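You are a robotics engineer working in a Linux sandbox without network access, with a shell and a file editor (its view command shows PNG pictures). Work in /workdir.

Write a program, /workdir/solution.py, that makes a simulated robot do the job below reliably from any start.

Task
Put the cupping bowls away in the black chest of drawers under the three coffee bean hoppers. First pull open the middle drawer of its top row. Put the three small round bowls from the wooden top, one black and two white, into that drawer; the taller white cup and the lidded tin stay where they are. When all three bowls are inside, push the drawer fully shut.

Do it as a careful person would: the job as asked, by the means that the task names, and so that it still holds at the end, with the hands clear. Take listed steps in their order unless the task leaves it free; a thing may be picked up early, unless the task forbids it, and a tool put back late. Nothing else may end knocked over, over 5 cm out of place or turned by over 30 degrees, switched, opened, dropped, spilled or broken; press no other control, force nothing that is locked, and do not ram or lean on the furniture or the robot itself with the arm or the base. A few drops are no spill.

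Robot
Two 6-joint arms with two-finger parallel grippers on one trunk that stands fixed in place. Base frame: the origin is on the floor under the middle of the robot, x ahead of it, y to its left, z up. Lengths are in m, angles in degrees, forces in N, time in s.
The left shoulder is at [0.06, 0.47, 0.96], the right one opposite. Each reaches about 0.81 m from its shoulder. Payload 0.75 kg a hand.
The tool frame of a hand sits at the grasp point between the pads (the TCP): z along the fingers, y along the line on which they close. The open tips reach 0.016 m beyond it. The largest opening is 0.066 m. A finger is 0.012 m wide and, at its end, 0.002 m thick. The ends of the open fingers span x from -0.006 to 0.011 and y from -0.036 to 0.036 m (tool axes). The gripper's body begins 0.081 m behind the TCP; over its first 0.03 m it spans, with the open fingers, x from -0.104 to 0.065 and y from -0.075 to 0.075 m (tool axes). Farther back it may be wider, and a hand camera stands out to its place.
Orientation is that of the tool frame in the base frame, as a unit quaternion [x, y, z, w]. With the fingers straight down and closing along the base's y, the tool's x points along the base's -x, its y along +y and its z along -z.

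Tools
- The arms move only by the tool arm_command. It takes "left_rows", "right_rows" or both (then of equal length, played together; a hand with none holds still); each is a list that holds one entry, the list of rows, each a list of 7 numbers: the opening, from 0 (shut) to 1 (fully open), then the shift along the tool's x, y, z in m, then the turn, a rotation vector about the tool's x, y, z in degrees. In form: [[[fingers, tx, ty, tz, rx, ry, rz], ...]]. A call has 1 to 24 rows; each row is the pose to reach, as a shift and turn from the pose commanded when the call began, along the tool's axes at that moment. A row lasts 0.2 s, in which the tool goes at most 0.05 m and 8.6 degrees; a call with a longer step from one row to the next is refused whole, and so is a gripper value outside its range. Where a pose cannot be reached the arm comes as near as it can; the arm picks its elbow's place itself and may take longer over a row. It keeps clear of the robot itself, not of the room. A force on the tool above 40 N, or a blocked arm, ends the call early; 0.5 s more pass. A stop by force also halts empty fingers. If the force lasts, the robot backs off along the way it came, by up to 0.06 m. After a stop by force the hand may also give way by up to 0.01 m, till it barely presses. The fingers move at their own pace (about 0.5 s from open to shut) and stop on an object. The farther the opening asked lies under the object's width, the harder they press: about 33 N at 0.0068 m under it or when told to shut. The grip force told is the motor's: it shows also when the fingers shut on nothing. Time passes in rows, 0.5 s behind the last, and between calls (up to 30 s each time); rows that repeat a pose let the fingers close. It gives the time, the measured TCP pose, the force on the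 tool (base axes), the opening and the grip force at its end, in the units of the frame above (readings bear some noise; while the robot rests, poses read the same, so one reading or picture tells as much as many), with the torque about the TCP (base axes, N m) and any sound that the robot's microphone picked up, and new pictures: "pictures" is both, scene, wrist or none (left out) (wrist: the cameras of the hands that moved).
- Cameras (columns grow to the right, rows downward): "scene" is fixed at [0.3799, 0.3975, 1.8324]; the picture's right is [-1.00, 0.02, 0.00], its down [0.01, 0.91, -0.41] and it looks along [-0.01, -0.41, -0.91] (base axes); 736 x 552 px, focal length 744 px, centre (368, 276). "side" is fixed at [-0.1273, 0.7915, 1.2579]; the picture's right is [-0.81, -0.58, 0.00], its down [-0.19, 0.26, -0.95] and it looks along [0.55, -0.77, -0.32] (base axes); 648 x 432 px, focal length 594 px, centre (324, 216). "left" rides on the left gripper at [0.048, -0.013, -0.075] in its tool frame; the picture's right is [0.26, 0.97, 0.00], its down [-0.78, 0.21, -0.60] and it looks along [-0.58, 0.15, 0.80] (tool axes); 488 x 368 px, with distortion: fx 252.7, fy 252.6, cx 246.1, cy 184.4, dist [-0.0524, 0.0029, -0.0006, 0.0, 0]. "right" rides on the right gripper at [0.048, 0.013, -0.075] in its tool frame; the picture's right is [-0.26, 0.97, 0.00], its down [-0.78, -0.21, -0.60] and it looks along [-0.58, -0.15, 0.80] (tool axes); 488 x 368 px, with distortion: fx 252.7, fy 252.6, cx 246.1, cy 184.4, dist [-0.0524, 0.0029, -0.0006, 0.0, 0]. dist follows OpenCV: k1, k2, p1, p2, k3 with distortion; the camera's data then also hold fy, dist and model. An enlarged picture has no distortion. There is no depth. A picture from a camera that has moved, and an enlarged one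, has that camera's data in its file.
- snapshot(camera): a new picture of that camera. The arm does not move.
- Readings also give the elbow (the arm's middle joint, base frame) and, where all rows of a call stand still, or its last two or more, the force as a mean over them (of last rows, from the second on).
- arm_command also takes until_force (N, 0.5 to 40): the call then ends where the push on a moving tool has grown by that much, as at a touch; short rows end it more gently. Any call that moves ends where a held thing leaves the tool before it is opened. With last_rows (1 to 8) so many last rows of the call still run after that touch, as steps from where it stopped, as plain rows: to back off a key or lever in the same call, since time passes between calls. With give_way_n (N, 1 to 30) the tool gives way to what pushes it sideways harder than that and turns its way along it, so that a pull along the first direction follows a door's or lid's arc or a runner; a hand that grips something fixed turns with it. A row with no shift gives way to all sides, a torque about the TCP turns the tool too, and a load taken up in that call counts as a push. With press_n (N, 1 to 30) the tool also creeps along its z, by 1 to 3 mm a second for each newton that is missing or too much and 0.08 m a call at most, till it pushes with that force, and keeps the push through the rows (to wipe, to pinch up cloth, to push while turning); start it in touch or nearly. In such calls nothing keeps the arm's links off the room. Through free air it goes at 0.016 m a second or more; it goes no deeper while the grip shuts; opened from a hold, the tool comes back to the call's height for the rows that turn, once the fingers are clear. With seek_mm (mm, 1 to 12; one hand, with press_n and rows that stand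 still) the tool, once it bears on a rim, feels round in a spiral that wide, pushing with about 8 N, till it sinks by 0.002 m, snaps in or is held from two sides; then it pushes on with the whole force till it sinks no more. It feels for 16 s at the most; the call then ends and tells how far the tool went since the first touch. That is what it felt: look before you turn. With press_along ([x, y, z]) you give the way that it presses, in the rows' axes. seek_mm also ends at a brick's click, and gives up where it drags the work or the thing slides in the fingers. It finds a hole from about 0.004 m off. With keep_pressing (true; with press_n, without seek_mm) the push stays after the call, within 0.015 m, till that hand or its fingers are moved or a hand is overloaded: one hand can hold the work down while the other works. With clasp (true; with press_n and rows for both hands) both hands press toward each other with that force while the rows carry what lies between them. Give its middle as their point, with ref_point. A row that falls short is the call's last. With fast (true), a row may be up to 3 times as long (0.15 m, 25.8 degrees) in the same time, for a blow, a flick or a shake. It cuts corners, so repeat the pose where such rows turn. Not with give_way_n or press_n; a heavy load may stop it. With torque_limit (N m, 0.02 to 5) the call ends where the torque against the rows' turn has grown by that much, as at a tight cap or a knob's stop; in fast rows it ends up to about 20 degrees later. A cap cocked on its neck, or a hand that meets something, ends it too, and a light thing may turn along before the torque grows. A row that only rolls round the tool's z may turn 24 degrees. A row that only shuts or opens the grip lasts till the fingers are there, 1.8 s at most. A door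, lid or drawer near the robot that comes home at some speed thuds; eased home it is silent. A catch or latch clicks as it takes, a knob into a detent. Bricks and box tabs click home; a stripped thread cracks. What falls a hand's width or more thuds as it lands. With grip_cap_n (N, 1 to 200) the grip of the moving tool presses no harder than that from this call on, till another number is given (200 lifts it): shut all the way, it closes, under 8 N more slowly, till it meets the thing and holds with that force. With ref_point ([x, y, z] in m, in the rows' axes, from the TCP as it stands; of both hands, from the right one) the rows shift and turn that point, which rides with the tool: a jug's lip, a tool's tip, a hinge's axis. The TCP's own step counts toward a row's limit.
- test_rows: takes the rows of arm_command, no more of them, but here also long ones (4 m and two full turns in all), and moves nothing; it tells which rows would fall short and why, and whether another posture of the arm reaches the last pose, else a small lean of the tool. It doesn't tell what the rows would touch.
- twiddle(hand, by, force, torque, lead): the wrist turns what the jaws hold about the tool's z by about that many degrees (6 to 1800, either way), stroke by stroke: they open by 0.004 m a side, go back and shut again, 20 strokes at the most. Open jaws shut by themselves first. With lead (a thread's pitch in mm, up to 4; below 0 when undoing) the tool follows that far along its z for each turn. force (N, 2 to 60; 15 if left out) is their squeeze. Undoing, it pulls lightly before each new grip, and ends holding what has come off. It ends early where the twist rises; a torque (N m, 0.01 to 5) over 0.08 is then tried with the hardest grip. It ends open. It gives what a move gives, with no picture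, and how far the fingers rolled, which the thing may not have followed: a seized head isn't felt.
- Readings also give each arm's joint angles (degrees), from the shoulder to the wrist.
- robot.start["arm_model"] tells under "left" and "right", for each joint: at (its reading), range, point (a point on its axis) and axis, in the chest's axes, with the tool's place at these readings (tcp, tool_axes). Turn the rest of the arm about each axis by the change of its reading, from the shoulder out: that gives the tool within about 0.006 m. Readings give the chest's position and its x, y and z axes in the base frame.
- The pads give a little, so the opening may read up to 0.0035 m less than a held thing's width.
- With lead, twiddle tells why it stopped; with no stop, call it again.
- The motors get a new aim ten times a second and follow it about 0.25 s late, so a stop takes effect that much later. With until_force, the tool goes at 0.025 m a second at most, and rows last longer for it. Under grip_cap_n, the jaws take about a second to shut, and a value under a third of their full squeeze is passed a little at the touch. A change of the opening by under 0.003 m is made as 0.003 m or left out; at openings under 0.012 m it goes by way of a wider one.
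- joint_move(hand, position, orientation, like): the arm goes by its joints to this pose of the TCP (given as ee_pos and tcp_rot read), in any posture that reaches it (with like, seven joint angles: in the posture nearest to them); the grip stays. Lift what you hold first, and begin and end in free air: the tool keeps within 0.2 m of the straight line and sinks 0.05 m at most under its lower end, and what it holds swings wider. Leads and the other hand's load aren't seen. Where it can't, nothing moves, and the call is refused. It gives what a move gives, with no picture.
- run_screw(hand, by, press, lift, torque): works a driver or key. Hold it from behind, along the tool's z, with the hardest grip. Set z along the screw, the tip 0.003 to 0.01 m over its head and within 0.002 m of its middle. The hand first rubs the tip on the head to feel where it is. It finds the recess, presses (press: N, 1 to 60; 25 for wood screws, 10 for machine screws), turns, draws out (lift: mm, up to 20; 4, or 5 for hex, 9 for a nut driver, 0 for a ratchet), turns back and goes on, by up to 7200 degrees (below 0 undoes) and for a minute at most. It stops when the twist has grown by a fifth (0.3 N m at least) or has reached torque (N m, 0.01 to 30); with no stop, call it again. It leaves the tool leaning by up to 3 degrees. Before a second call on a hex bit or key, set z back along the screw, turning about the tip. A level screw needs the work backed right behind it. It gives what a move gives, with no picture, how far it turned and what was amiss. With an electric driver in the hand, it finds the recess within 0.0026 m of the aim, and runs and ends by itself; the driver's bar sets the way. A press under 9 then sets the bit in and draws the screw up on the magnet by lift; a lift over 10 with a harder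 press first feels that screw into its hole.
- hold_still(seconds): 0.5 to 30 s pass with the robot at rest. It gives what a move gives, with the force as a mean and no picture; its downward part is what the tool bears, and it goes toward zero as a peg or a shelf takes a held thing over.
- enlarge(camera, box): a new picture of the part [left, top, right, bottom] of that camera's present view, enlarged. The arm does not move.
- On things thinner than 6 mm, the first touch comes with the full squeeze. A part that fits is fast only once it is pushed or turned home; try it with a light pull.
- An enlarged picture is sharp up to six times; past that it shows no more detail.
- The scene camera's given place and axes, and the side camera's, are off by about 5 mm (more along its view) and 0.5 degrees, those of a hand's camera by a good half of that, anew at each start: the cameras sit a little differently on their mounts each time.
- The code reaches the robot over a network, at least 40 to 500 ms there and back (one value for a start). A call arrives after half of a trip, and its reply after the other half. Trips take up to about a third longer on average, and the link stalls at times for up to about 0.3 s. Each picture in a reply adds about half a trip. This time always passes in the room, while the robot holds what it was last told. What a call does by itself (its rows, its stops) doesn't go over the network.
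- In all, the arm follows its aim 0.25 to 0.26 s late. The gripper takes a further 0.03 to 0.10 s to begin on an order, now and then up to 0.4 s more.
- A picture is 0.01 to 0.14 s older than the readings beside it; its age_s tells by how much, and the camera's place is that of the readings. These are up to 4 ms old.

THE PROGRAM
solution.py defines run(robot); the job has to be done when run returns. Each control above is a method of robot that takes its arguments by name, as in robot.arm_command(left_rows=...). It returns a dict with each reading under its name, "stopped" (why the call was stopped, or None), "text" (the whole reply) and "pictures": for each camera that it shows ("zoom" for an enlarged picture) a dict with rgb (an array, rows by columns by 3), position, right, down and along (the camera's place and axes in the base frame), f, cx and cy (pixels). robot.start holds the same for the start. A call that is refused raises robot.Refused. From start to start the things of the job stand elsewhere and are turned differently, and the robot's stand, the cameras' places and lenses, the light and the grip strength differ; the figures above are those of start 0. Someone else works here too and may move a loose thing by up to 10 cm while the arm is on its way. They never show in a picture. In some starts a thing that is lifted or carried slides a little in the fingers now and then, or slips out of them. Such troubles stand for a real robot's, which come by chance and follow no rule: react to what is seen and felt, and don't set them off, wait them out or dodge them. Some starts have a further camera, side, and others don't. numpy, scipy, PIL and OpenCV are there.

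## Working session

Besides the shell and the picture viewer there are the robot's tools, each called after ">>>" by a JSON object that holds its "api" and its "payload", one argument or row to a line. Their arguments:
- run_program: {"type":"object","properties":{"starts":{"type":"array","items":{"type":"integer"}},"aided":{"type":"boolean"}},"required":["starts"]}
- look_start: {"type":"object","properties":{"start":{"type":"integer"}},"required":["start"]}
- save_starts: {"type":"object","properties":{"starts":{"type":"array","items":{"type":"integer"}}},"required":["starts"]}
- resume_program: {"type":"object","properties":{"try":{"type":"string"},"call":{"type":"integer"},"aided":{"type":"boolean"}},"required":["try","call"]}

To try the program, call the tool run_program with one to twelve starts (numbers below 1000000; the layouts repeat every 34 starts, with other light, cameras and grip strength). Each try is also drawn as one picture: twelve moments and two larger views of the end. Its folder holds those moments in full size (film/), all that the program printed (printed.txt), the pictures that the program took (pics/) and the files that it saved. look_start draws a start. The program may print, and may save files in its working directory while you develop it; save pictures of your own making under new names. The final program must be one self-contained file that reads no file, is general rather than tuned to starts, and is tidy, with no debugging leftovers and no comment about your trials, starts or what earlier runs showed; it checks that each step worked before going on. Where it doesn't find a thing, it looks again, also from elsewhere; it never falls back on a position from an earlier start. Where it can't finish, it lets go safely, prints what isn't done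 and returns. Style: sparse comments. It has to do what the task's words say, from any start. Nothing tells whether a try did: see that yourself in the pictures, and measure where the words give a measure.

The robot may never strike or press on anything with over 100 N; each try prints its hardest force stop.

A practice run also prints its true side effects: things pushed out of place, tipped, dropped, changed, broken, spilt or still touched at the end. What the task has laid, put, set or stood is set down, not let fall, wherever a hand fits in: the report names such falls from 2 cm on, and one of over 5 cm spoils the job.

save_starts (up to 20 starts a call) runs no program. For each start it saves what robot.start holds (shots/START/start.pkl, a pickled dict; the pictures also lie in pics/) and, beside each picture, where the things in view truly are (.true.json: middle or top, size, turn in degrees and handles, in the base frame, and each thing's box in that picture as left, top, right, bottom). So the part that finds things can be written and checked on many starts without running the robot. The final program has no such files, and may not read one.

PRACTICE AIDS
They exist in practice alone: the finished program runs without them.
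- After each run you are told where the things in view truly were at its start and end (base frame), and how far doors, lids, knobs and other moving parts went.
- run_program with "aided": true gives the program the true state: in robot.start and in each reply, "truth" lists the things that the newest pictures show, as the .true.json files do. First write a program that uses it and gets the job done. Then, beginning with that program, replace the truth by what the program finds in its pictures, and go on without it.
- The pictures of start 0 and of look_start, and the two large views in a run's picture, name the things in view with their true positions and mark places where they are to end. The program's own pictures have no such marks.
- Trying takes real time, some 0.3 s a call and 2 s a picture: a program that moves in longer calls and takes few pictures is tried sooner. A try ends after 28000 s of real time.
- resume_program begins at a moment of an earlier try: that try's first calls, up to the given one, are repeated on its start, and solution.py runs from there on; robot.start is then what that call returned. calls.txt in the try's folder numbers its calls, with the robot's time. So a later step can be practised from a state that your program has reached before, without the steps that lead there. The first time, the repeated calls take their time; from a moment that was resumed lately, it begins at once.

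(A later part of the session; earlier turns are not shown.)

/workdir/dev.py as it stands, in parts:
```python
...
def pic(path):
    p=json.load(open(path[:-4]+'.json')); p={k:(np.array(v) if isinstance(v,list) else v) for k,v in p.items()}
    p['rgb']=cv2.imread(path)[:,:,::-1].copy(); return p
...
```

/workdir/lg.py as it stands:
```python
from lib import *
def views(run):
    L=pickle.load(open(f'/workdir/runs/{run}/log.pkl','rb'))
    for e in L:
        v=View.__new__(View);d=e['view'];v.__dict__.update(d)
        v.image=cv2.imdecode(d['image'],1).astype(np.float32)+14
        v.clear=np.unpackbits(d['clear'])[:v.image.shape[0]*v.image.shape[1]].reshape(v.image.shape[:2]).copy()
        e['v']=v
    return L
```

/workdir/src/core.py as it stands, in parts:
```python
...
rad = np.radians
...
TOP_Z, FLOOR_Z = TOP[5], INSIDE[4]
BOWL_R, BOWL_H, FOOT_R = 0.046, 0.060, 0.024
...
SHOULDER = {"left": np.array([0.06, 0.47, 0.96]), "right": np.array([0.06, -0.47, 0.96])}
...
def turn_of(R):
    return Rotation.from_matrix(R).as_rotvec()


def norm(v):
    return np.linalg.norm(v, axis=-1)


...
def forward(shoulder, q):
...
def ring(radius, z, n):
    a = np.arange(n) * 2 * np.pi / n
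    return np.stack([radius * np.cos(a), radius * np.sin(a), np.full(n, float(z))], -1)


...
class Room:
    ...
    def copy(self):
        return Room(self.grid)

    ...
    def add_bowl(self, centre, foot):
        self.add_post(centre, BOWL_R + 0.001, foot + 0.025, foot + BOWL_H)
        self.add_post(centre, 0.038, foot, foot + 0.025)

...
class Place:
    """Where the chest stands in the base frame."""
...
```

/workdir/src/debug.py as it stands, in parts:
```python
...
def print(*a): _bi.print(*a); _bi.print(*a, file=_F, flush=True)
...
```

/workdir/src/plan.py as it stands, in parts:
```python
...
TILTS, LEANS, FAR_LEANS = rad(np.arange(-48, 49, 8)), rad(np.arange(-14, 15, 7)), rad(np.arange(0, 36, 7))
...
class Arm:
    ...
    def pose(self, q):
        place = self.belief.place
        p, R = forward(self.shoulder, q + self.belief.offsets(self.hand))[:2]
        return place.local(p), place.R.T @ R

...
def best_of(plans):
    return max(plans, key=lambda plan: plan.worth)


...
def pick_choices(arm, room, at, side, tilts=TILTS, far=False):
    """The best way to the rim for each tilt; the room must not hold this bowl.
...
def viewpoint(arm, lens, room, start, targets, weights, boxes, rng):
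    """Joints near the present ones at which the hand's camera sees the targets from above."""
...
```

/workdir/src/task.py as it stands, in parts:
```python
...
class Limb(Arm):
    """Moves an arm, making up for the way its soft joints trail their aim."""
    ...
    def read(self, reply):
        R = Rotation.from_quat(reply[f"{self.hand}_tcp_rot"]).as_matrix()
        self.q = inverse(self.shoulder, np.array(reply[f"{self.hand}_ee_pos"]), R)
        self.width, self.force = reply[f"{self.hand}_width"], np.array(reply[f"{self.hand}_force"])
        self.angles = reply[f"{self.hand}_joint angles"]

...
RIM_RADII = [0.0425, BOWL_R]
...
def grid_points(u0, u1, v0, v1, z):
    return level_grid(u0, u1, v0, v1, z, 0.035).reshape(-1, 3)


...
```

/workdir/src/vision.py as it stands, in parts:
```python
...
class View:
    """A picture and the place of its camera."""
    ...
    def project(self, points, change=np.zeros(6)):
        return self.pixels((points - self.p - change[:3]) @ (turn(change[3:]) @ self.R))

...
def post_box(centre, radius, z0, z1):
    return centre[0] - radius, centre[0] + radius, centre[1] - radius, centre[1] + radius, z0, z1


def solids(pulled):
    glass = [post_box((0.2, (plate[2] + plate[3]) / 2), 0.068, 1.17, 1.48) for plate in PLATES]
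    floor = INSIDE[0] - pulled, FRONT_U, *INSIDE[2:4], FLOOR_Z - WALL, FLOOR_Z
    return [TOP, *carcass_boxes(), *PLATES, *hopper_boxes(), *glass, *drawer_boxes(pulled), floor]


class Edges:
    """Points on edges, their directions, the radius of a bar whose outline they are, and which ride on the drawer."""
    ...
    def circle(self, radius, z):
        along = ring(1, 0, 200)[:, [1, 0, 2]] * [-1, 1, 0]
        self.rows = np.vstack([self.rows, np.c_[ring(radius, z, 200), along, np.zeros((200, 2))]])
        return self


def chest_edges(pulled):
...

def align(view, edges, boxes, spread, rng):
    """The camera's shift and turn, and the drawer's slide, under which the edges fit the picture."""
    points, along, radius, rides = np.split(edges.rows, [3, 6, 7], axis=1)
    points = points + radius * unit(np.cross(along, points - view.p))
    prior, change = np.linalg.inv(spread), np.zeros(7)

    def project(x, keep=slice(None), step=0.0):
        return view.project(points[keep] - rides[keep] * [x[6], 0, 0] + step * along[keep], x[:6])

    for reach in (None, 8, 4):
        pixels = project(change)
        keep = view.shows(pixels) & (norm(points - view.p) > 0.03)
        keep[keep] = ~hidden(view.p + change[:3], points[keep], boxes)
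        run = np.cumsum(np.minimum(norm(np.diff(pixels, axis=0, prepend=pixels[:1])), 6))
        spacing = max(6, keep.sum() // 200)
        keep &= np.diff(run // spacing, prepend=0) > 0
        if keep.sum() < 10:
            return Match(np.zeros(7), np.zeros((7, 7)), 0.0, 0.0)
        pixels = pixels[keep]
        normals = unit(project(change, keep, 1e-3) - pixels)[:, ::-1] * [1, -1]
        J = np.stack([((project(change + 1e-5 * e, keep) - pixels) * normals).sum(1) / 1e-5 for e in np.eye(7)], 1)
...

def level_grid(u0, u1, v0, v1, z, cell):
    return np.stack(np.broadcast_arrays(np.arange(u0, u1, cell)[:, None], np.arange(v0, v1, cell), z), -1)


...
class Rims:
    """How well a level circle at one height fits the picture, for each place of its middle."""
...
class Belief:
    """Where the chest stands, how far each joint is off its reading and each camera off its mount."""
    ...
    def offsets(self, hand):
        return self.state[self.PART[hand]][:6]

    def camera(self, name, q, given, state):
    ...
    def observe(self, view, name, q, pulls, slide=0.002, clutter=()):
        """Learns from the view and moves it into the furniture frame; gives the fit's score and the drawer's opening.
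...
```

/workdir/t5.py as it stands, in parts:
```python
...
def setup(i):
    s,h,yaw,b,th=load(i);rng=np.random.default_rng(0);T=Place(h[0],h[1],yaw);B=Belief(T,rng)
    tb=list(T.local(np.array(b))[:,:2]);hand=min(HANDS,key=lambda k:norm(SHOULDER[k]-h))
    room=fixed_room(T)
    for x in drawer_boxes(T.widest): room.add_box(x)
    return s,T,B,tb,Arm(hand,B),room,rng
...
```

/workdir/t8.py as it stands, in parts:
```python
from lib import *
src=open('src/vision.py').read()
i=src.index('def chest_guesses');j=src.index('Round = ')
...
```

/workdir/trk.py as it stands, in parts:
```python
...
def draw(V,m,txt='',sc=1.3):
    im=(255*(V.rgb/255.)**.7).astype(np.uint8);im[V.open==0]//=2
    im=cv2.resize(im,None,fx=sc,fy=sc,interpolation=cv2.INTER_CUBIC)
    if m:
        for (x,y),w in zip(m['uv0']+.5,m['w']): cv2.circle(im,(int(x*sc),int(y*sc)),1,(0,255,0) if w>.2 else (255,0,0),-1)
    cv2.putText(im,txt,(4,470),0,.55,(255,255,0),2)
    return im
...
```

View /workdir/view/f3019b.png

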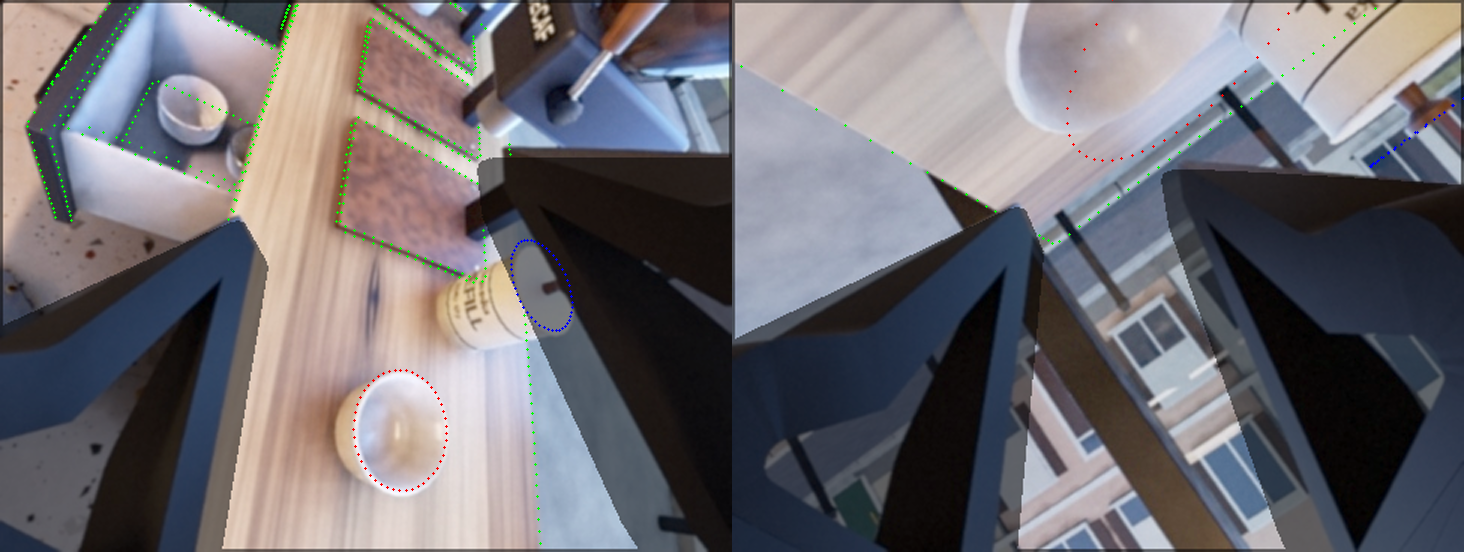

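```bash
cd /workdir && cat > t23.py <<'E'
import glob,re,os
for f in sorted(glob.glob('runs/0[12]*/log.txt')):
    if f.split('/')[1][:3]<'017': continue
    L=open(f).read().split('\n')
    looks=[l for l in L if ' look ' in l]
    if not looks: continue
    main=looks[0].split()[3]
    other='right' if main=='left' else 'left'
    out=[];on=False
    for l in L:
        if ' look ' in l:
            on=f' {other} ' in l
            if on: out.append('sc'+l.split('sc ')[1].split(' pulled')[0].replace(', ',',')+' off'+l.split('off')[1].replace(', ',','))
        if on and '  near' in l: out[-1]+='  NEAR'+l.split('near')[1]
    if out:
        print(f.split('/')[1],other)
        for o in out[:3]: print('    ',o)
E
python3 t23.py | cut -c1-150
```

```text
018_start108 right
     sc38 chg [-4,-5,-4] [-13,-14,-4] off [0,-5,7,-14,-3,-7]
     sc26 chg [-1,7,2] [3,-11,8] off [9,-7,9,-21,-11,1]  NEAR 0.25 [66, -399] moved [0, 0]
     sc21 chg [0,1,0] [0,-1,1] off [9,-7,9,-22,-11,1]  NEAR 0.18 [65, -399] moved [-1, 0]
019_start129 right
     sc42 chg [-3,9,-12] [-38,-49,21] off [9,6,-3,-34,0,-37]
     sc12 chg [-4,-1,1] [-3,-2,-6] off [10,5,-1,-35,0,-37]  NEAR 0.24 [169, -348] moved [0, 1]
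     sc3 chg [1,-2,1] [2,8,-10] off [10,5,-1,-35,0,-37]  NEAR 0.23 [168, -348] moved [-1, 0]
020_start136 right
     sc60 chg [-7,6,-7] [-21,-22,5] off [9,-1,4,-21,-5,-11]
     sc37 chg [-4,0,0] [1,-7,-2] off [10,-1,4,-24,-6,-9]  NEAR 0.32 [196, -301] moved [3, 0]
     sc22 chg [-1,-1,0] [0,-2,0] off [10,-1,4,-24,-6,-9]  NEAR 0.28 [196, -299] moved [0, 1]
020_start139 right
     sc54 chg [5,-8,1] [17,3,-3] off [-9,0,1,18,-1,-6]
     sc42 chg [1,4,1] [5,-5,1] off [-6,2,-3,14,-3,0]  NEAR 0.17 [61, -317] moved [0, -1]
     sc35 chg [2,1,1] [1,1,-2] off [-6,2,-3,14,-2,0]  NEAR 0.17 [61, -316] moved [0, 1]
020_start140 right
     sc48 chg [-1,-8,10] [31,-5,11] off [-10,-1,-5,34,9,-17]
     sc31 chg [-4,0,-6] [-1,3,9] off [-9,1,-2,37,4,-21]  NEAR 0.22 [91, -227] moved [4, 2]
     sc22 chg [0,1,-1] [0,0,2] off [-8,2,-2,37,4,-21]  NEAR 0.16 [89, -226] moved [-3, 1]
020_start143 right
     sc55 chg [-5,-5,2] [20,-20,6] off [-5,-4,4,22,-3,-27]
     sc50 chg [-10,-2,-6] [-1,-1,0] off [-2,-3,5,22,-3,-27]  NEAR 0.27 [54, -269] moved [-1, -3]
     sc34 chg [-1,-1,-1] [1,-1,0] off [-2,-2,4,22,-3,-27]  NEAR 0.28 [54, -269] moved [0, 0]
023_start7 right
     sc43 chg [-5,-5,3] [22,-14,9] off [-5,-4,2,24,-2,-22]
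     sc25 chg [-5,2,-3] [0,0,5] off [-3,-3,6,25,-6,-25]  NEAR 0.21 [55, -268] moved [0, -1]
     sc12 chg [0,0,-1] [0,-2,2] off [-3,-3,5,25,-6,-25]  NEAR 0.19 [55, -267] moved [0, 1]
024_start7 right
     sc42 chg [-3,-5,5] [23,-12,8] off [-6,-2,0,25,1,-20]
     sc14 chg [-2,3,-2] [0,1,5] off [-4,-1,3,26,-3,-22]  NEAR 0.27 [304, -339] moved [4, 0]
     sc13 chg [0,0,0] [0,0,0] off [-4,-1,3,26,-3,-23]  NEAR 0.24 [304, -338] moved [0, 1]
024_start8 right
     sc65 chg [-1,-4,-7] [-23,-6,21] off [-1,5,-5,-14,22,-12]
     sc20 chg [1,7,4] [-1,-5,2] off [3,3,-3,-20,16,-7]  NEAR 0.3 [256, -414] moved [0, 1]
     sc17 chg [1,0,1] [1,0,0] off [4,2,-3,-21,16,-6]  NEAR 0.28 [254, -413] moved [-1, 1]
025_start2040 right
     sc66 chg [-2,9,-7] [-26,-22,10] off [9,4,-1,-25,-2,-12]
     sc32 chg [1,1,7] [3,3,-1] off [11,1,-3,-30,-2,-3]  NEAR 0.26 [190, -299] moved [0, 0]
     sc13 chg [0,-1,2] [-2,0,-2] off [11,0,-2,-31,-2,-2]  NEAR 0.24 [191, -299] moved [1, 0]
025_start2043 right
     sc59 chg [6,-4,5] [16,-1,1] off [-7,1,-3,17,-1,-7]
     sc29 chg [0,5,-2] [6,-2,1] off [-4,6,-8,16,-4,-3]  NEAR 0.2 [60, -315] moved [3, 2]
     sc26 chg [2,2,1] [1,2,-1] off [-4,6,-8,16,-4,-3]  NEAR 0.17 [63, -315] moved [3, 0]
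025_start2044 right
     sc53 chg [-6,-12,9] [33,-11,5] off [-11,-5,0,34,5,-20]
     sc40 chg [-5,-2,-4] [3,2,5] off [-10,-7,5,36,2,-22]  NEAR 0.3 [87, -230] moved [1, -3]
     sc29 chg [0,0,0] [1,2,1] off [-10,-7,5,37,2,-22]  NEAR 0.28 [86, -230] moved [-1, 0]
025_start2046 right
     sc67 chg [-1,4,-9] [-12,-11,-6] off [5,1,7,-14,-11,-5]
     sc34 chg [-2,4,5] [5,0,-2] off [8,2,5,-17,-12,0]  NEAR 0.22 [61, -399] moved [-5, 0]
     sc29 chg [5,1,0] [0,-5,-2] off [8,3,2,-18,-10,2]  NEAR 0.17 [64, -398] moved [2, 1]
025_start2047 right
     sc44 chg [-10,-9,3] [23,-18,3] off [-7,-7,6,24,-1,-23]
     sc42 chg [-7,3,-4] [1,-4,6] off [-2,-7,6,23,-5,-22]  NEAR 0.29 [54, -270] moved [0, -4]
     sc36 chg [-1,-3,-1] [3,-2,0] off [-2,-7,6,22,-5,-21]  NEAR 0.25 [54, -270] moved [0, 0]
025_start2048 right
     sc53 chg [3,0,-9] [-27,-8,23] off [0,10,-8,-15,21,-16]
     sc25 chg [2,1,1] [2,-5,4] off [3,9,-9,-18,20,-12]  NEAR 0.24 [93, -347] moved [-1, 0]
     sc25 chg [2,-2,-1] [1,-1,5] off [3,9,-8,-18,19,-13]  NEAR 0.16 [93, -346] moved [0, 1]
025_start2064 right
     sc62 chg [-4,2,-4] [4,-15,-1] off [2,-3,7,3,-12,-14]
     sc42 chg [3,4,-2] [5,-4,-3] off [3,0,3,3,-11,-10]  NEAR 0.22 [76, -358] moved [3, 4]
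     sc37 chg [-1,2,-2] [0,-5,-3] off [4,0,3,4,-13,-10]  NEAR 0.2 [74, -358] moved [-1, 0]
025_start2067 right
     sc66 chg [-4,14,-13] [-39,-47,26] off [12,9,-5,-34,3,-37]
     sc18 chg [1,-2,-4] [-6,4,-4] off [9,10,-5,-30,6,-42]  NEAR 0.11 [157, -350] moved [-10, -1]
     sc24 chg [0,0,2] [1,-2,-1] off [9,10,-5,-31,6,-41]  NEAR 0.18 [162, -353] moved [5, -3]
025_start2069 right
     sc57 chg [-12,19,-17] [-43,-32,8] off [18,5,6,-42,-10,-14]
     sc40 chg [-2,3,2] [-1,-5,12] off [22,-1,15,-44,-18,-15]  NEAR 0.14 [108, -405] moved [-16, 2]
     sc21 chg [3,-2,4] [3,-6,-7] off [22,-1,11,-46,-15,-10]  NEAR 0.16 [115, -407] moved [8, -1]
025_start2073 right
     sc55 chg [-4,3,-4] [-20,-23,22] off [4,4,-6,-13,12,-22]
     sc26 chg [0,3,-2] [-2,3,10] off [6,3,0,-12,6,-26]  NEAR 0.11 [59, -386] moved [-5, -1]
     sc22 chg [4,0,0] [-1,-1,1] off [6,4,-1,-12,6,-26]  NEAR 0.15 [58, -388] moved [-1, -1]
028_start3019 right
     sc53 chg [2,13,-18] [-38,-46,27] off [9,13,-6,-30,1,-42]
     sc19 chg [2,-7,-10] [-4,15,-10] off [1,21,-9,-18,10,-54]  NEAR -0.02 [160, -341] moved [-9, 10]
     sc46 chg [0,4,-2] [-2,-4,-1] off [0,22,-11,-18,10,-54]
```

```bash
cd /workdir && cat t5.py; nproc; grep -n "hop\|route ends" runs/025_start2069/log.txt | sed -n 1,5p
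```

```text
from lib import *
def setup(i):
    s,h,yaw,b,th=load(i);rng=np.random.default_rng(0);T=Place(h[0],h[1],yaw);B=Belief(T,rng)
    tb=list(T.local(np.array(b))[:,:2]);hand=min(HANDS,key=lambda k:norm(SHOULDER[k]-h))
    room=fixed_room(T)
    for x in drawer_boxes(T.widest): room.add_box(x)
    return s,T,B,tb,Arm(hand,B),room,rng
def pr(n,p,t):
    print('   elbow',np.degrees(p.path[:,2].min()).round(),end='')
    x=p.detail;print('  ',n,int(x[0]),'w %.1f gap %.1f'%(p.worth*1e3,p.gap*1e3),(x[1:3]*1e3).round(),np.degrees(x[3:7]).round(),(x[7:9]*1e3).round(),np.degrees(x[9:12]).round(),(x[12:15]*1e3).round(),np.degrees(x[15:18]).round(),np.degrees(x[20:]).round(),'%.1fs'%(time.time()-t),flush=True)
if __name__=='__main__':
  for i in map(int,sys.argv[1:]):
    s,T,B,tb,arm,room,rng=setup(i)
    print(i,T.widest,arm.hand,T.local(arm.shoulder).round(2))
    t=time.time();p=stow_plan(arm,room,[],2,rng);pr(2,p,t);a=p.detail[1:3];room.add_bowl(a,FLOOR_Z)
    for half in (1,-1):
        t=time.time();p=stow_plan(arm,room,[a-[TRAVEL-T.widest,0]],1,rng,half=half);pr(1,p,t);b=p.detail[1:3];r2=room.copy();r2.add_bowl(b,FLOOR_Z)
        t=time.time();p=stow_plan(arm,r2,[a,b],0,rng);pr(0,p,t)
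2
4:   1.8    route ends [35, 35] ('gap', 35, 'len', 207) [0, -30, 105, 0, 105, 0]
7:   7.0    route ends [35, 35] ('gap', 35, 'len', 459) [0, -30, 105, 0, 105, 0]
11:  11.1    route ends [35, 35] ('gap', 35, 'len', 244) [-23, 7, 84, 3, 90, 12]
17:  16.0    route ends [35, 35] ('gap', 35, 'len', 266) [-28, 18, 61, -12, 46, -114]
25:  28.5    route ends [35, 35] ('gap', 33, 'len', 404) [-30, 17, 136, 132, 36, -68]
```

```bash
cd /workdir && cat > t24.py <<'E'
from t5 import *
def jac(B,hand,q,lens):
    p,R=forward(SHOULDER[hand],q)[:2]
    given=(p+R@lens.p,R@lens.R)
    p0,R0=B.camera(hand,q,given,B.state)
    poses=[B.camera(hand,q,given,B.state+1e-5*e) for e in np.eye(len(B.state))]
    return np.array([np.r_[p-p0,turn_of(R@R0.T)] for p,R in poses]).T/1e-5
class Rob:
    def __init__(s,st): s.start=st
for i in map(int,sys.argv[1:]):
    s,T,B,tb,arm,room,rng=setup(i)
    hand='right' if arm.hand=='left' else 'left'
    limb=Limb(hand,B,Rob(s))
    at=min(tb,key=lambda b:b[1])
    pk=best_of(pick_choices(limb,room,at,1,TILTS[-1:])+pick_choices(limb,room,at,-1,TILTS[-1:]))
    for b in tb: room.add_bowl(b,TOP_Z)
    park=rad([0,-30,105,0,105,0])
    targets=np.vstack([grid_points(0.03,0.37,-0.43,-0.08,.96),grid_points(0.03,0.1,-0.06,0.16,.96)])
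    blocks=solids(T.widest)
    q0=viewpoint(limb,limb.lens,room,park,targets,np.ones(len(targets)),blocks,rng).path
    sure=np.diag(1/np.r_[[.003]*3,[rad(.55)]*3]**2)
    def sd(qs):
        P=B.prior.copy();P[:3,:3]*=100
        for q in qs:
            A=jac(B,hand,q,limb.lens);P=P+A.T@sure@A
        A=jac(B,hand,pk.path[0],limb.lens);S=np.sqrt(np.diag(A@np.linalg.inv(P)@A.T))
        return (S[:3]*1e3).round(1),np.degrees(S[3:]).round(2)
    print(i,'pick',np.degrees(pk.path[0]).round(),'survey',np.degrees(q0).round(),sd([q0]))
    marks=grid_points(0.0,0.32,-0.2,0.1,TOP_Z)
    qs=[]
    for roll in (-1.5,0,1.5):
        near=np.r_[pk.path[0][:3],roll,1.0,-roll]
        t=time.time();pl=viewpoint(limb,limb.lens,room,near,marks,np.ones(len(marks)),blocks,rng);qs.append(pl.path)
        print('   ',roll,np.degrees(pl.path).round(),round(pl.worth,2),sd([q0,pl.path]),round(time.time()-t,1))
    print('   all',sd([q0]+qs),'two',sd([q0,qs[0],qs[2]]))
    pl=viewpoint(limb,limb.lens,room,pk.path[0],marks,np.ones(len(marks)),blocks,rng)
    print('   near pick',np.degrees(pl.path).round(),round(pl.worth,2),sd([q0,pl.path]))
E
python3 t24.py 27 29 3 6
```

```text
27 pick [ 35.  33.  65. -22.  32.  60.] survey [30. 20. 62. 56. 56. 73.] (array([4.4, 4.5, 5.3]), array([0.66, 0.67, 0.83]))
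    -1.5 [ 59.  31.  60. -13.  26. 141.] 0.56 (array([3. , 3.3, 3.6]), array([0.43, 0.46, 0.49])) 2.4
    0 [49. 34. 60. 65. 27. 66.] 0.57 (array([3.6, 4. , 4.5]), array([0.49, 0.56, 0.68])) 2.6
    1.5 [  59.   27.   60.  -28.   39. -158.] 0.49 (array([3.2, 3.6, 3.4]), array([0.44, 0.47, 0.47])) 2.6
   all (array([2.5, 3. , 2.8]), array([0.33, 0.39, 0.39])) two (array([2.7, 3.2, 3. ]), array([0.37, 0.42, 0.4 ]))
   near pick [53. 30. 60. 35. 25. 94.] 0.6 (array([3.6, 3.8, 4.2]), array([0.45, 0.51, 0.65]))
29 pick [ 34.  33.  65. -20.  32.  57.] survey [33. 24. 60. 58. 42. 78.] (array([4.3, 4.8, 5.2]), array([0.62, 0.73, 0.82]))
    -1.5 [ 58.  27.  60. -14.  25. 146.] 0.47 (array([3. , 3.7, 3.6]), array([0.42, 0.5 , 0.51])) 2.5
    0 [46. 34. 60. 67. 25. 66.] 0.47 (array([3.6, 4.4, 4.7]), array([0.48, 0.63, 0.71])) 2.3
    1.5 [  50.   30.   60.   -4.   25. -161.] 0.43 (array([3.5, 4. , 3.9]), array([0.44, 0.51, 0.57])) 2.6
   all (array([2.6, 3.2, 2.9]), array([0.32, 0.42, 0.44])) two (array([2.8, 3.3, 3.1]), array([0.37, 0.45, 0.46]))
   near pick [ 54.  26.  60.  21.  25. 111.] 0.5 (array([3.5, 4. , 4.1]), array([0.43, 0.54, 0.63]))
3 pick [ 25.  15.  92.  49.  46. -87.] survey [19. 15. 65. 58. 68. 71.] (array([5.5, 4.1, 4.7]), array([0.74, 0.71, 0.7 ]))
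    -1.5 [ 55.  27.  60.  -7.  40. 129.] 0.59 (array([4.7, 3.8, 3.5]), array([0.62, 0.55, 0.61])) 2.8
    0 [43. 29. 63. 61. 39. 68.] 0.61 (array([5.1, 3.6, 4.2]), array([0.66, 0.6 , 0.61])) 2.8
    1.5 [  50.   23.   67.  -19.   38. -154.] 0.53 (array([3.9, 3.4, 3.4]), array([0.51, 0.47, 0.53])) 2.8
   all (array([3.5, 2.9, 2.7]), array([0.47, 0.4 , 0.44])) two (array([3.7, 3.2, 2.9]), array([0.49, 0.44, 0.51]))
   near pick [  52.   25.   60.  -49.   45. -103.] 0.58 (array([3.6, 3.1, 3.2]), array([0.48, 0.46, 0.54]))
6 pick [ 19.   9. 101.  46.  37. -50.] survey [32. 10. 69. 48. 58. 80.] (array([5.2, 4. , 4.4]), array([0.71, 0.65, 0.69]))
    -1.5 [ 62.  28.  61. -14.  36. 139.] 0.58 (array([4.5, 3.6, 3.4]), array([0.56, 0.57, 0.62])) 2.8
    0 [50. 28. 67. 67. 31. 62.] 0.6 (array([4.5, 3.5, 3.8]), array([0.6 , 0.55, 0.56])) 2.6
    1.5 [  57.   21.   66.  -17.   42. -158.] 0.53 (array([4.1, 3.5, 3.3]), array([0.5 , 0.5 , 0.54])) 2.9
   all (array([3.5, 2.8, 2.6]), array([0.42, 0.42, 0.42])) two (array([3.8, 3.3, 2.9]), array([0.46, 0.47, 0.52]))
   near pick [  56.   25.   64.  -24.   43. -152.] 0.53 (array([4.1, 3.5, 3.2]), array([0.49, 0.49, 0.54]))
```

```bash
cd /workdir && ls runs/028_start3019/pics | head -12; ls runs/028_start3019/pics | wc -l; cat runs/028_start3019/pics/$(ls runs/028_start3019/pics | grep right | grep json | head -1); cat dev.py | head -30
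```

```text
000_left.json
000_left.png
000_right.json
000_right.png
000_scene.json
000_scene.png
000_side.json
000_side.png
006_scene.json
006_scene.png
008_left.json
008_left.png
102
{"position": [0.2391, -0.0328, 1.1856], "right": [0.2524, 0.9675, -0.0129], "down": [0.7812, -0.196, 0.5928], "along": [0.571, -0.1597, -0.8052], "f": 252.7, "cx": 246.1, "cy": 184.4, "fy": 252.6, "dist": [-0.0524, 0.0029, -0.0006, 0.0, 0], "model": "radial", "age_s": 0.039}import pickle,json,glob,os,numpy as np,cv2
def load(i):
    s=pickle.load(open(f'shots/{i}/start.pkl','rb'))
    th={}
    for f in glob.glob(f'shots/{i}/pics/*.true.json'):
        for t in json.load(open(f))['things']:
            th[(t['name'],tuple(t['centre']))]=t
    d=[t for t in th.values() if 'spare lid' in t['name']][0]
    b=[t for t in th.values() if 'bowl' in t['name']]
    a=-np.array(d['axis']); yaw=np.arctan2(a[1],a[0])
    return s,np.array(d['handles'][0]),yaw,[np.array(x['centre']) for x in b],list(th.values())
def Rz(a): return np.array([[np.cos(a),-np.sin(a),0],[np.sin(a),np.cos(a),0],[0,0,1]])
def proj(p,P):
    P=np.asarray(P,float)-p['position']
    z=P@np.asarray(p['along']); x=P@np.asarray(p['right'])/z; y=P@np.asarray(p['down'])/z
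    if 'dist' in p:
        k1,k2,p1,p2,k3=p['dist']; r=x*x+y*y; g=1+k1*r+k2*r*r+k3*r**3
        x,y=x*g+2*p1*x*y+p2*(r+2*x*x),y*g+p1*(r+2*y*y)+2*p2*x*y
    uv=np.stack([p['f']*x+p['cx'],p.get('fy',p['f'])*y+p['cy']],-1)
    uv[z<0.01]=-1e4
    return uv
def rect(p,h,yaw,z,u=(-0.3,0.5),v=(-0.6,0.6),res=0.002):
    U,V=np.meshgrid(np.arange(u[1],u[0],-res),np.arange(v[1],v[0],-res),indexing='ij')
    P=np.stack([U,V,U*0],-1)@Rz(yaw).T+[h[0],h[1],z]
    uv=proj(p,P).astype(np.float32)-0.5
    return cv2.remap(p['rgb'],uv[...,0],uv[...,1],cv2.INTER_LINEAR)
def pic(path):
    p=json.load(open(path[:-4]+'.json')); p={k:(np.array(v) if isinstance(v,list) else v) for k,v in p.items()}
    p['rgb']=cv2.imread(path)[:,:,::-1].copy(); return p
def plane(p,o,ax,ay,xr,yr,res,grid=0.05,gam=.6):
```

```bash
cd /workdir && cat > rp.py <<'E'
from lg import *
import glob
from dev import pic
def replay(run,stop=None,hook=None,seed=0):
    L=views(run);F=sorted(f for f in glob.glob(f'/workdir/runs/{run}/pics/*.png') if not f.split('/')[-1].startswith('000'))[1:]
    assert len(F)==len(L),(len(F),len(L))
    B=Belief(Place(*L[0]['place']),np.random.default_rng(seed))
    for k,(e,f) in enumerate(zip(L,F)):
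        if stop is not None and k>stop: break
        v=View(pic(f));v.clear=e['v'].clear
        clutter=[post_box(at,0.04,TOP_Z,TOP_Z+BOWL_H) for at in e['bowls']]
        if hook and hook(k,e,v,B,clutter): continue
        B.observe(v,e['hand'] or 'scene',e['q'],[e['pulled']],0.0015,clutter)
    return B
def rimfit(v,e,reach=.02):
    best=[]
    for at in e['bowls']:
        r=Rims(v,np.repeat(at,2)+[-.03,.03,-.03,.03],TOP_Z+BOWL_H,RIM_RADII,solids(0));s,p=r.near(at,reach);best.append((norm(at-e['pose'][0][:2]),round(s,2),((p-at)*1e3).round().tolist()))
    return min(best)[1:]
if __name__=='__main__':
    ims=[]
    def hook(k,e,v,B,cl):
        if k==30:
            w=copy(v);w.p,w.R=B.camera(e['hand'],e['q'],(v.p,v.R),B.state);print('prior',rimfit(w,e),np.degrees(B.offsets('right')).round(1))
            print(B.observe(v,e['hand'],e['q'],[e['pulled']],0.0015,cl));print('post',rimfit(v,e))
            for x in (w,v):
                im=draw(x,chest_edges(e['pulled']),solids(e['pulled']),sc=1.5)
                for a,b in x.project(ring(BOWL_R,.96,48)+[*e['bowls'][0],0])*1.5: cv2.circle(im,(int(a),int(b)),1,(255,0,0),-1)
                ims.append(im[:300])
            return True
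    replay('028_start3019',30,hook)
    cv2.imwrite('view/f3019c.png',np.hstack(ims)[...,::-1])
E
python3 rp.py
```

```text
prior (0.07, [-16.0, 1.0]) [ 1.   1.1 -0.2 -3.1 -0.2 -4.4]
(np.float64(18.81587425152478), np.float64(0.21486289693812763))
post (-0.02, [-11.0, 10.0])
```

View /workdir/view/f3019c.png

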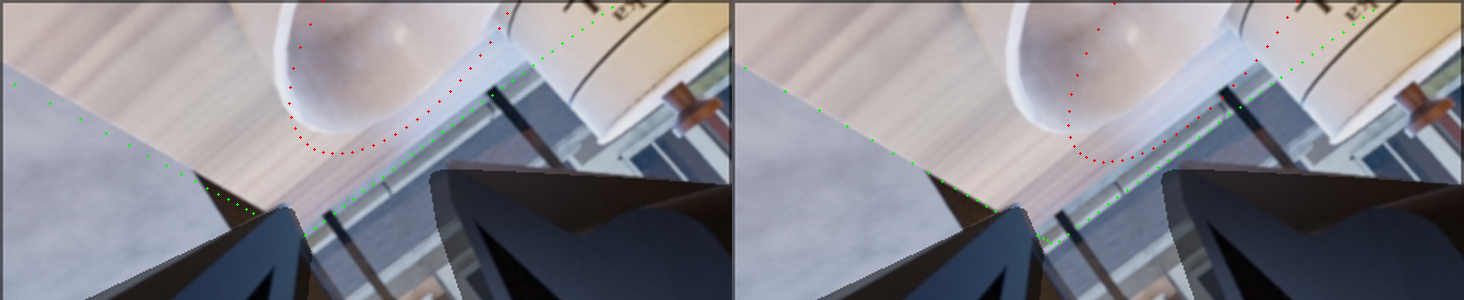

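```bash
cd /workdir && cat > t25.py <<'E'
from rp import *
import lib,inspect,copy as cp
src=open('src/vision.py').read()
a=src[src.index('def align('):src.index('def level_grid')]
a=a.replace("keep[keep] = ~hidden","keep &= (reach is None) | (np.arange(len(keep)) < len(keep) - HINT[0])\n        keep[keep] = ~hidden")
lib.HINT=[0];exec(a,lib.__dict__)
ce=lib.chest_edges;EXTRA=[None]
def chest(p):
    e=ce(p)
    if EXTRA[0] is not None:
        for r in RIM_RADII:
            c=Edges().circle(r,.9595).rows[::2];c[:,:2]+=EXTRA[0];e.rows=np.vstack([e.rows,c])
    return e
lib.chest_edges=chest
for run in sys.argv[1:]:
    print(run)
    def hook(k,e,v,B,cl):
        if e['step']=='take' and not e['grip'] and e['hand']=='right':
            at=min(e['bowls'],key=lambda b:norm(b-e['pose'][0][:2]));out=[]
            w=copy(v);w.p,w.R=B.camera(e['hand'],e['q'],(v.p,v.R),B.state);out.append(rimfit(w,e))
            for mode in (0,1,2):
                C=cp.deepcopy(B);w=copy(v);EXTRA[0]=at if mode else None;lib.HINT[0]=200*(mode==1)
                sc=C.observe(w,e['hand'],e['q'],[e['pulled']],0.0015,cl)[0]
                out.append((round(sc),rimfit(w,e),(np.degrees(C.offsets('right'))*10).round().astype(int).tolist()))
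            EXTRA[0]=None;lib.HINT[0]=0
            print(' ',k,*out,sep='\n       ');hook.n+=1
            if hook.n>=1: raise StopIteration
    hook.n=0
    try: replay(run,None,hook)
    except StopIteration: pass
E
(python3 t25.py 028_start3019 025_start2067 025_start2069 > o1.txt 2>&1 &  python3 t25.py 025_start2073 025_start2046 025_start2047 019_start129 > o2.txt 2>&1; wait); cat o1.txt o2.txt
```

```text
028_start3019
 
       30
       (0.07, [-16.0, 1.0])
       (19, (-0.02, [-11.0, 10.0]), [1, 20, -9, -18, 8, -55])
       (19, (-0.02, [-10.0, 10.0]), [1, 20, -9, -18, 8, -55])
       (10, (-0.02, [-10.0, 10.0]), [1, 20, -9, -18, 8, -55])
025_start2067
 
       30
       (0.1, [-1.0, 1.0])
       (18, (0.11, [-10.0, -3.0]), [9, 12, -7, -30, 6, -42])
       (18, (0.11, [-10.0, -3.0]), [9, 12, -7, -30, 6, -42])
       (10, (0.11, [-4.0, -1.0]), [8, 11, -7, -30, 9, -39])
025_start2069
 
       28
       (0.1, [-19.0, -3.0])
       (40, (0.14, [-16.0, 2.0]), [22, 0, 14, -44, -18, -14])
       (40, (0.15, [-15.0, 2.0]), [22, 1, 13, -43, -18, -13])
       (39, (0.16, [-5.0, 1.0]), [20, -3, 15, -42, -15, -12])
025_start2073
 
       36
       (0.07, [2.0, -1.0])
       (27, (0.11, [-4.0, -3.0]), [6, 2, 1, -12, 6, -26])
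       (26, (0.12, [-4.0, -1.0]), [6, 5, -2, -12, 7, -25])
       (27, (0.11, [-0.0, -0.0]), [5, 6, -5, -11, 10, -24])
025_start2046
 
       21
       (0.22, [-11.0, -6.0])
       (33, (0.22, [-5.0, -0.0]), [8, 2, 5, -17, -12, 0])
       (33, (0.22, [-5.0, -0.0]), [8, 2, 5, -17, -12, 0])
       (40, (0.22, [-0.0, -0.0]), [7, 5, -1, -17, -8, 2])
025_start2047
 
       21
       (0.26, [8.0, -8.0])
       (43, (0.29, [0.0, -4.0]), [-3, -7, 7, 23, -5, -22])
       (43, (0.29, [0.0, -4.0]), [-3, -7, 7, 23, -5, -22])
       (44, (0.29, [-1.0, -3.0]), [-2, -6, 5, 23, -5, -22])
019_start129
 
       30
       (0.24, [1.0, 2.0])
       (10, (0.24, [0.0, 1.0]), [9, 5, -1, -35, 0, -37])
       (12, (0.24, [0.0, 1.0]), [10, 5, -1, -35, 0, -37])
       (10, (0.23, [1.0, 1.0]), [9, 5, -2, -35, 2, -37])
```

```bash
cd /workdir && cat > t26.py <<'E'
exec(open('t24.py').read().split('for i in map')[0])
for i in map(int,sys.argv[1:]):
    s,T,B,tb,arm,room,rng=setup(i)
    hand='right' if arm.hand=='left' else 'left'
    limb=Limb(hand,B,Rob(s))
    at=min(tb,key=lambda b:b[1])
    pk=best_of(pick_choices(limb,room,at,1,TILTS[-1:])+pick_choices(limb,room,at,-1,TILTS[-1:]))
    for b in tb: room.add_bowl(b,TOP_Z)
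    park=rad([0,-30,105,0,105,0])
    targets=np.vstack([grid_points(0.03,0.37,-0.43,-0.08,.96),grid_points(0.03,0.1,-0.06,0.16,.96)])
    blocks=solids(T.widest)
    q0=viewpoint(limb,limb.lens,room,park,targets,np.ones(len(targets)),blocks,rng).path
    sure=np.diag(1/np.r_[[.003]*3,[rad(.55)]*3]**2)
    def sd(qs):
        P=B.prior.copy();P[:3,:3]*=100
        for q in qs:
            A=jac(B,hand,q,limb.lens);P=P+A.T@sure@A
        A=jac(B,hand,pk.path[0],limb.lens);S=np.sqrt(np.diag(A@np.linalg.inv(P)@A.T))
        return (S[:3]*1e3).round(1),np.degrees(S[3:]).round(2)
    print(i,'pick',np.degrees(pk.path[0]).round(),'survey',np.degrees(q0).round(),sd([q0]))
    marks=grid_points(0.0,0.25,-0.25,0.0,TOP_Z)
    qs=[]
    for w in ([0,2,0],[-2.5,1,0],[2.5,1,0],[0,-1,1.5],[-2,2,2],[-2,2,-2]):
        near=np.r_[park[:3],w]
        pl=viewpoint(limb,limb.lens,room,near,marks,np.ones(len(marks)),blocks,rng);qs.append(pl.path)
        print('   ',w,np.degrees(pl.path).round(),round(pl.worth+.02*((pl.path-near)**2).sum(),2),(limb.pose(pl.path)[0]*1e3).round(),sd([q0,pl.path]))
    print('   first3',sd([q0]+qs[:3]),'all',sd([q0]+qs))
E
(python3 t26.py 27 3 > o1.txt 2>&1 &  python3 t26.py 29 6 > o2.txt 2>&1; wait); cat o1.txt o2.txt | sed 's/array//g'
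```

```text
27 pick [ 35.  33.  65. -22.  32.  60.] survey [30. 20. 62. 56. 56. 73.] (([4.4, 4.5, 5.3]), ([0.66, 0.67, 0.83]))
    [0, 2, 0] [40. 33. 60. 58. 47. 66.] 0.75 [ -10. -245. 1077.] (([4. , 3.8, 4.9]), ([0.54, 0.55, 0.71]))
    [-2.5, 1, 0] [ 57.  28.  75. -98.  40. -58.] 0.72 [  29. -289. 1112.] (([2.6, 3.3, 3.7]), ([0.43, 0.45, 0.45]))
    [2.5, 1, 0] [ 42.  30.  74. 102.  33.  43.] 0.75 [  -8. -230. 1103.] (([3.3, 3.9, 4.9]), ([0.54, 0.58, 0.61]))
    [0, -1, 1.5] [ 50.  31.  64.  33.  25. 101.] 0.76 [ -21. -207. 1078.] (([3.6, 3.8, 4.2]), ([0.46, 0.5 , 0.64]))
    [-2, 2, 2] [ 58.  26.  66. -22.  31. 157.] 0.74 [ -47. -221. 1091.] (([3. , 3.4, 3.4]), ([0.44, 0.46, 0.46]))
    [-2, 2, -2] [ 61.  35.  61. -82.  49. -76.] 0.74 [  19. -260. 1109.] (([2.7, 3.3, 3.6]), ([0.43, 0.45, 0.45]))
   first3 (([2.2, 2.7, 3.3]), ([0.33, 0.36, 0.41])) all (([1.8, 2.2, 2.5]), ([0.25, 0.3 , 0.31]))
3 pick [ 25.  15.  92.  49.  46. -87.] survey [19. 15. 65. 58. 68. 71.] (([5.5, 4.1, 4.7]), ([0.74, 0.71, 0.7 ]))
    [0, 2, 0] [33. 28. 60. 45. 67. 65.] 0.76 [ -13. -233. 1077.] (([5.2, 3.8, 4.3]), ([0.68, 0.59, 0.62]))
    [-2.5, 1, 0] [ 54.  22.  85. -95.  46. -55.] 0.75 [  36. -255. 1097.] (([3.5, 3.1, 3.2]), ([0.5 , 0.49, 0.57]))
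    [2.5, 1, 0] [34. 22. 86. 95. 41. 42.] 0.76 [  -5. -209. 1089.] (([4.9, 3.5, 4.3]), ([0.63, 0.58, 0.61]))
    [0, -1, 1.5] [ 45.  18.  80.  31.  26. 100.] 0.76 [ -24. -187. 1084.] (([4.8, 3.7, 3.9]), ([0.63, 0.59, 0.62]))
    [-2, 2, 2] [ 57.  23.  64. -22.  47. 149.] 0.75 [ -43. -170. 1097.] (([4.5, 3.7, 3.2]), ([0.59, 0.54, 0.59]))
    [-2, 2, -2] [ 55.  29.  66. -72.  49. -85.] 0.77 [  51. -227. 1106.] (([3.5, 3.2, 3.2]), ([0.47, 0.48, 0.54]))
   first3 (([3.2, 2.7, 2.8]), ([0.46, 0.4 , 0.47])) all (([2.6, 2.4, 2.1]), ([0.35, 0.34, 0.38]))
29 pick [ 34.  33.  65. -20.  32.  57.] survey [33. 24. 60. 58. 42. 78.] (([4.3, 4.8, 5.2]), ([0.62, 0.73, 0.82]))
    [0, 2, 0] [42. 34. 60. 63. 30. 70.] 0.71 [ -28. -276. 1092.] (([3.7, 4.4, 4.8]), ([0.49, 0.62, 0.72]))
    [-2.5, 1, 0] [  53.   32.   70. -121.   29.  -45.] 0.67 [   1. -305. 1131.] (([2.7, 3.6, 3.7]), ([0.42, 0.48, 0.47]))
    [2.5, 1, 0] [ 43.  37.  62. 110.  30.  40.] 0.71 [ -27. -256. 1117.] (([3.3, 4.1, 4.7]), ([0.5 , 0.62, 0.63]))
    [0, -1, 1.5] [ 45.  32.  60.  39.  25. 102.] 0.71 [ -28. -279. 1102.] (([3.7, 4.3, 4.4]), ([0.45, 0.57, 0.69]))
    [-2, 2, 2] [ 55.  32.  60. -24.  28. 159.] 0.7 [ -54. -266. 1079.] (([3. , 3.6, 3.5]), ([0.43, 0.5 , 0.48]))
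    [-2, 2, -2] [ 55.  35.  61. -93.  33. -68.] 0.69 [  10. -307. 1126.] (([2.7, 3.5, 3.6]), ([0.42, 0.48, 0.46]))
   first3 (([2.3, 3. , 3.4]), ([0.32, 0.41, 0.42])) all (([1.9, 2.5, 2.6]), ([0.25, 0.33, 0.33]))
6 pick [ 19.   9. 101.  46.  37. -50.] survey [32. 10. 69. 48. 58. 80.] (([5.2, 4. , 4.4]), ([0.71, 0.65, 0.69]))
    [0, 2, 0] [38. 26. 60. 37. 68. 56.] 0.75 [   7. -268. 1078.] (([4.5, 3.2, 3.7]), ([0.61, 0.51, 0.61]))
    [-2.5, 1, 0] [ 60.  20.  87. -94.  47. -55.] 0.74 [  39. -274. 1099.] (([3.3, 3.3, 3. ]), ([0.44, 0.49, 0.54]))
    [2.5, 1, 0] [ 40.  21.  89. 104.  39.  33.] 0.76 [   3. -221. 1085.] (([4.3, 3.4, 3.8]), ([0.54, 0.53, 0.55]))
    [0, -1, 1.5] [50. 20. 79. 38. 25. 94.] 0.77 [ -13. -194. 1085.] (([4.6, 3.7, 3.8]), ([0.59, 0.57, 0.6 ]))
    [-2, 2, 2] [ 62.  20.  69. -23.  45. 150.] 0.75 [ -40. -199. 1096.] (([4.4, 3.7, 3.1]), ([0.56, 0.56, 0.6 ]))
    [-2, 2, -2] [ 62.  30.  64. -70.  57. -80.] 0.77 [  48. -242. 1100.] (([3.4, 3.2, 3. ]), ([0.42, 0.48, 0.53]))
   first3 (([2.7, 2.4, 2.5]), ([0.38, 0.37, 0.43])) all (([2.3, 2.2, 1.9]), ([0.3 , 0.32, 0.36]))
```

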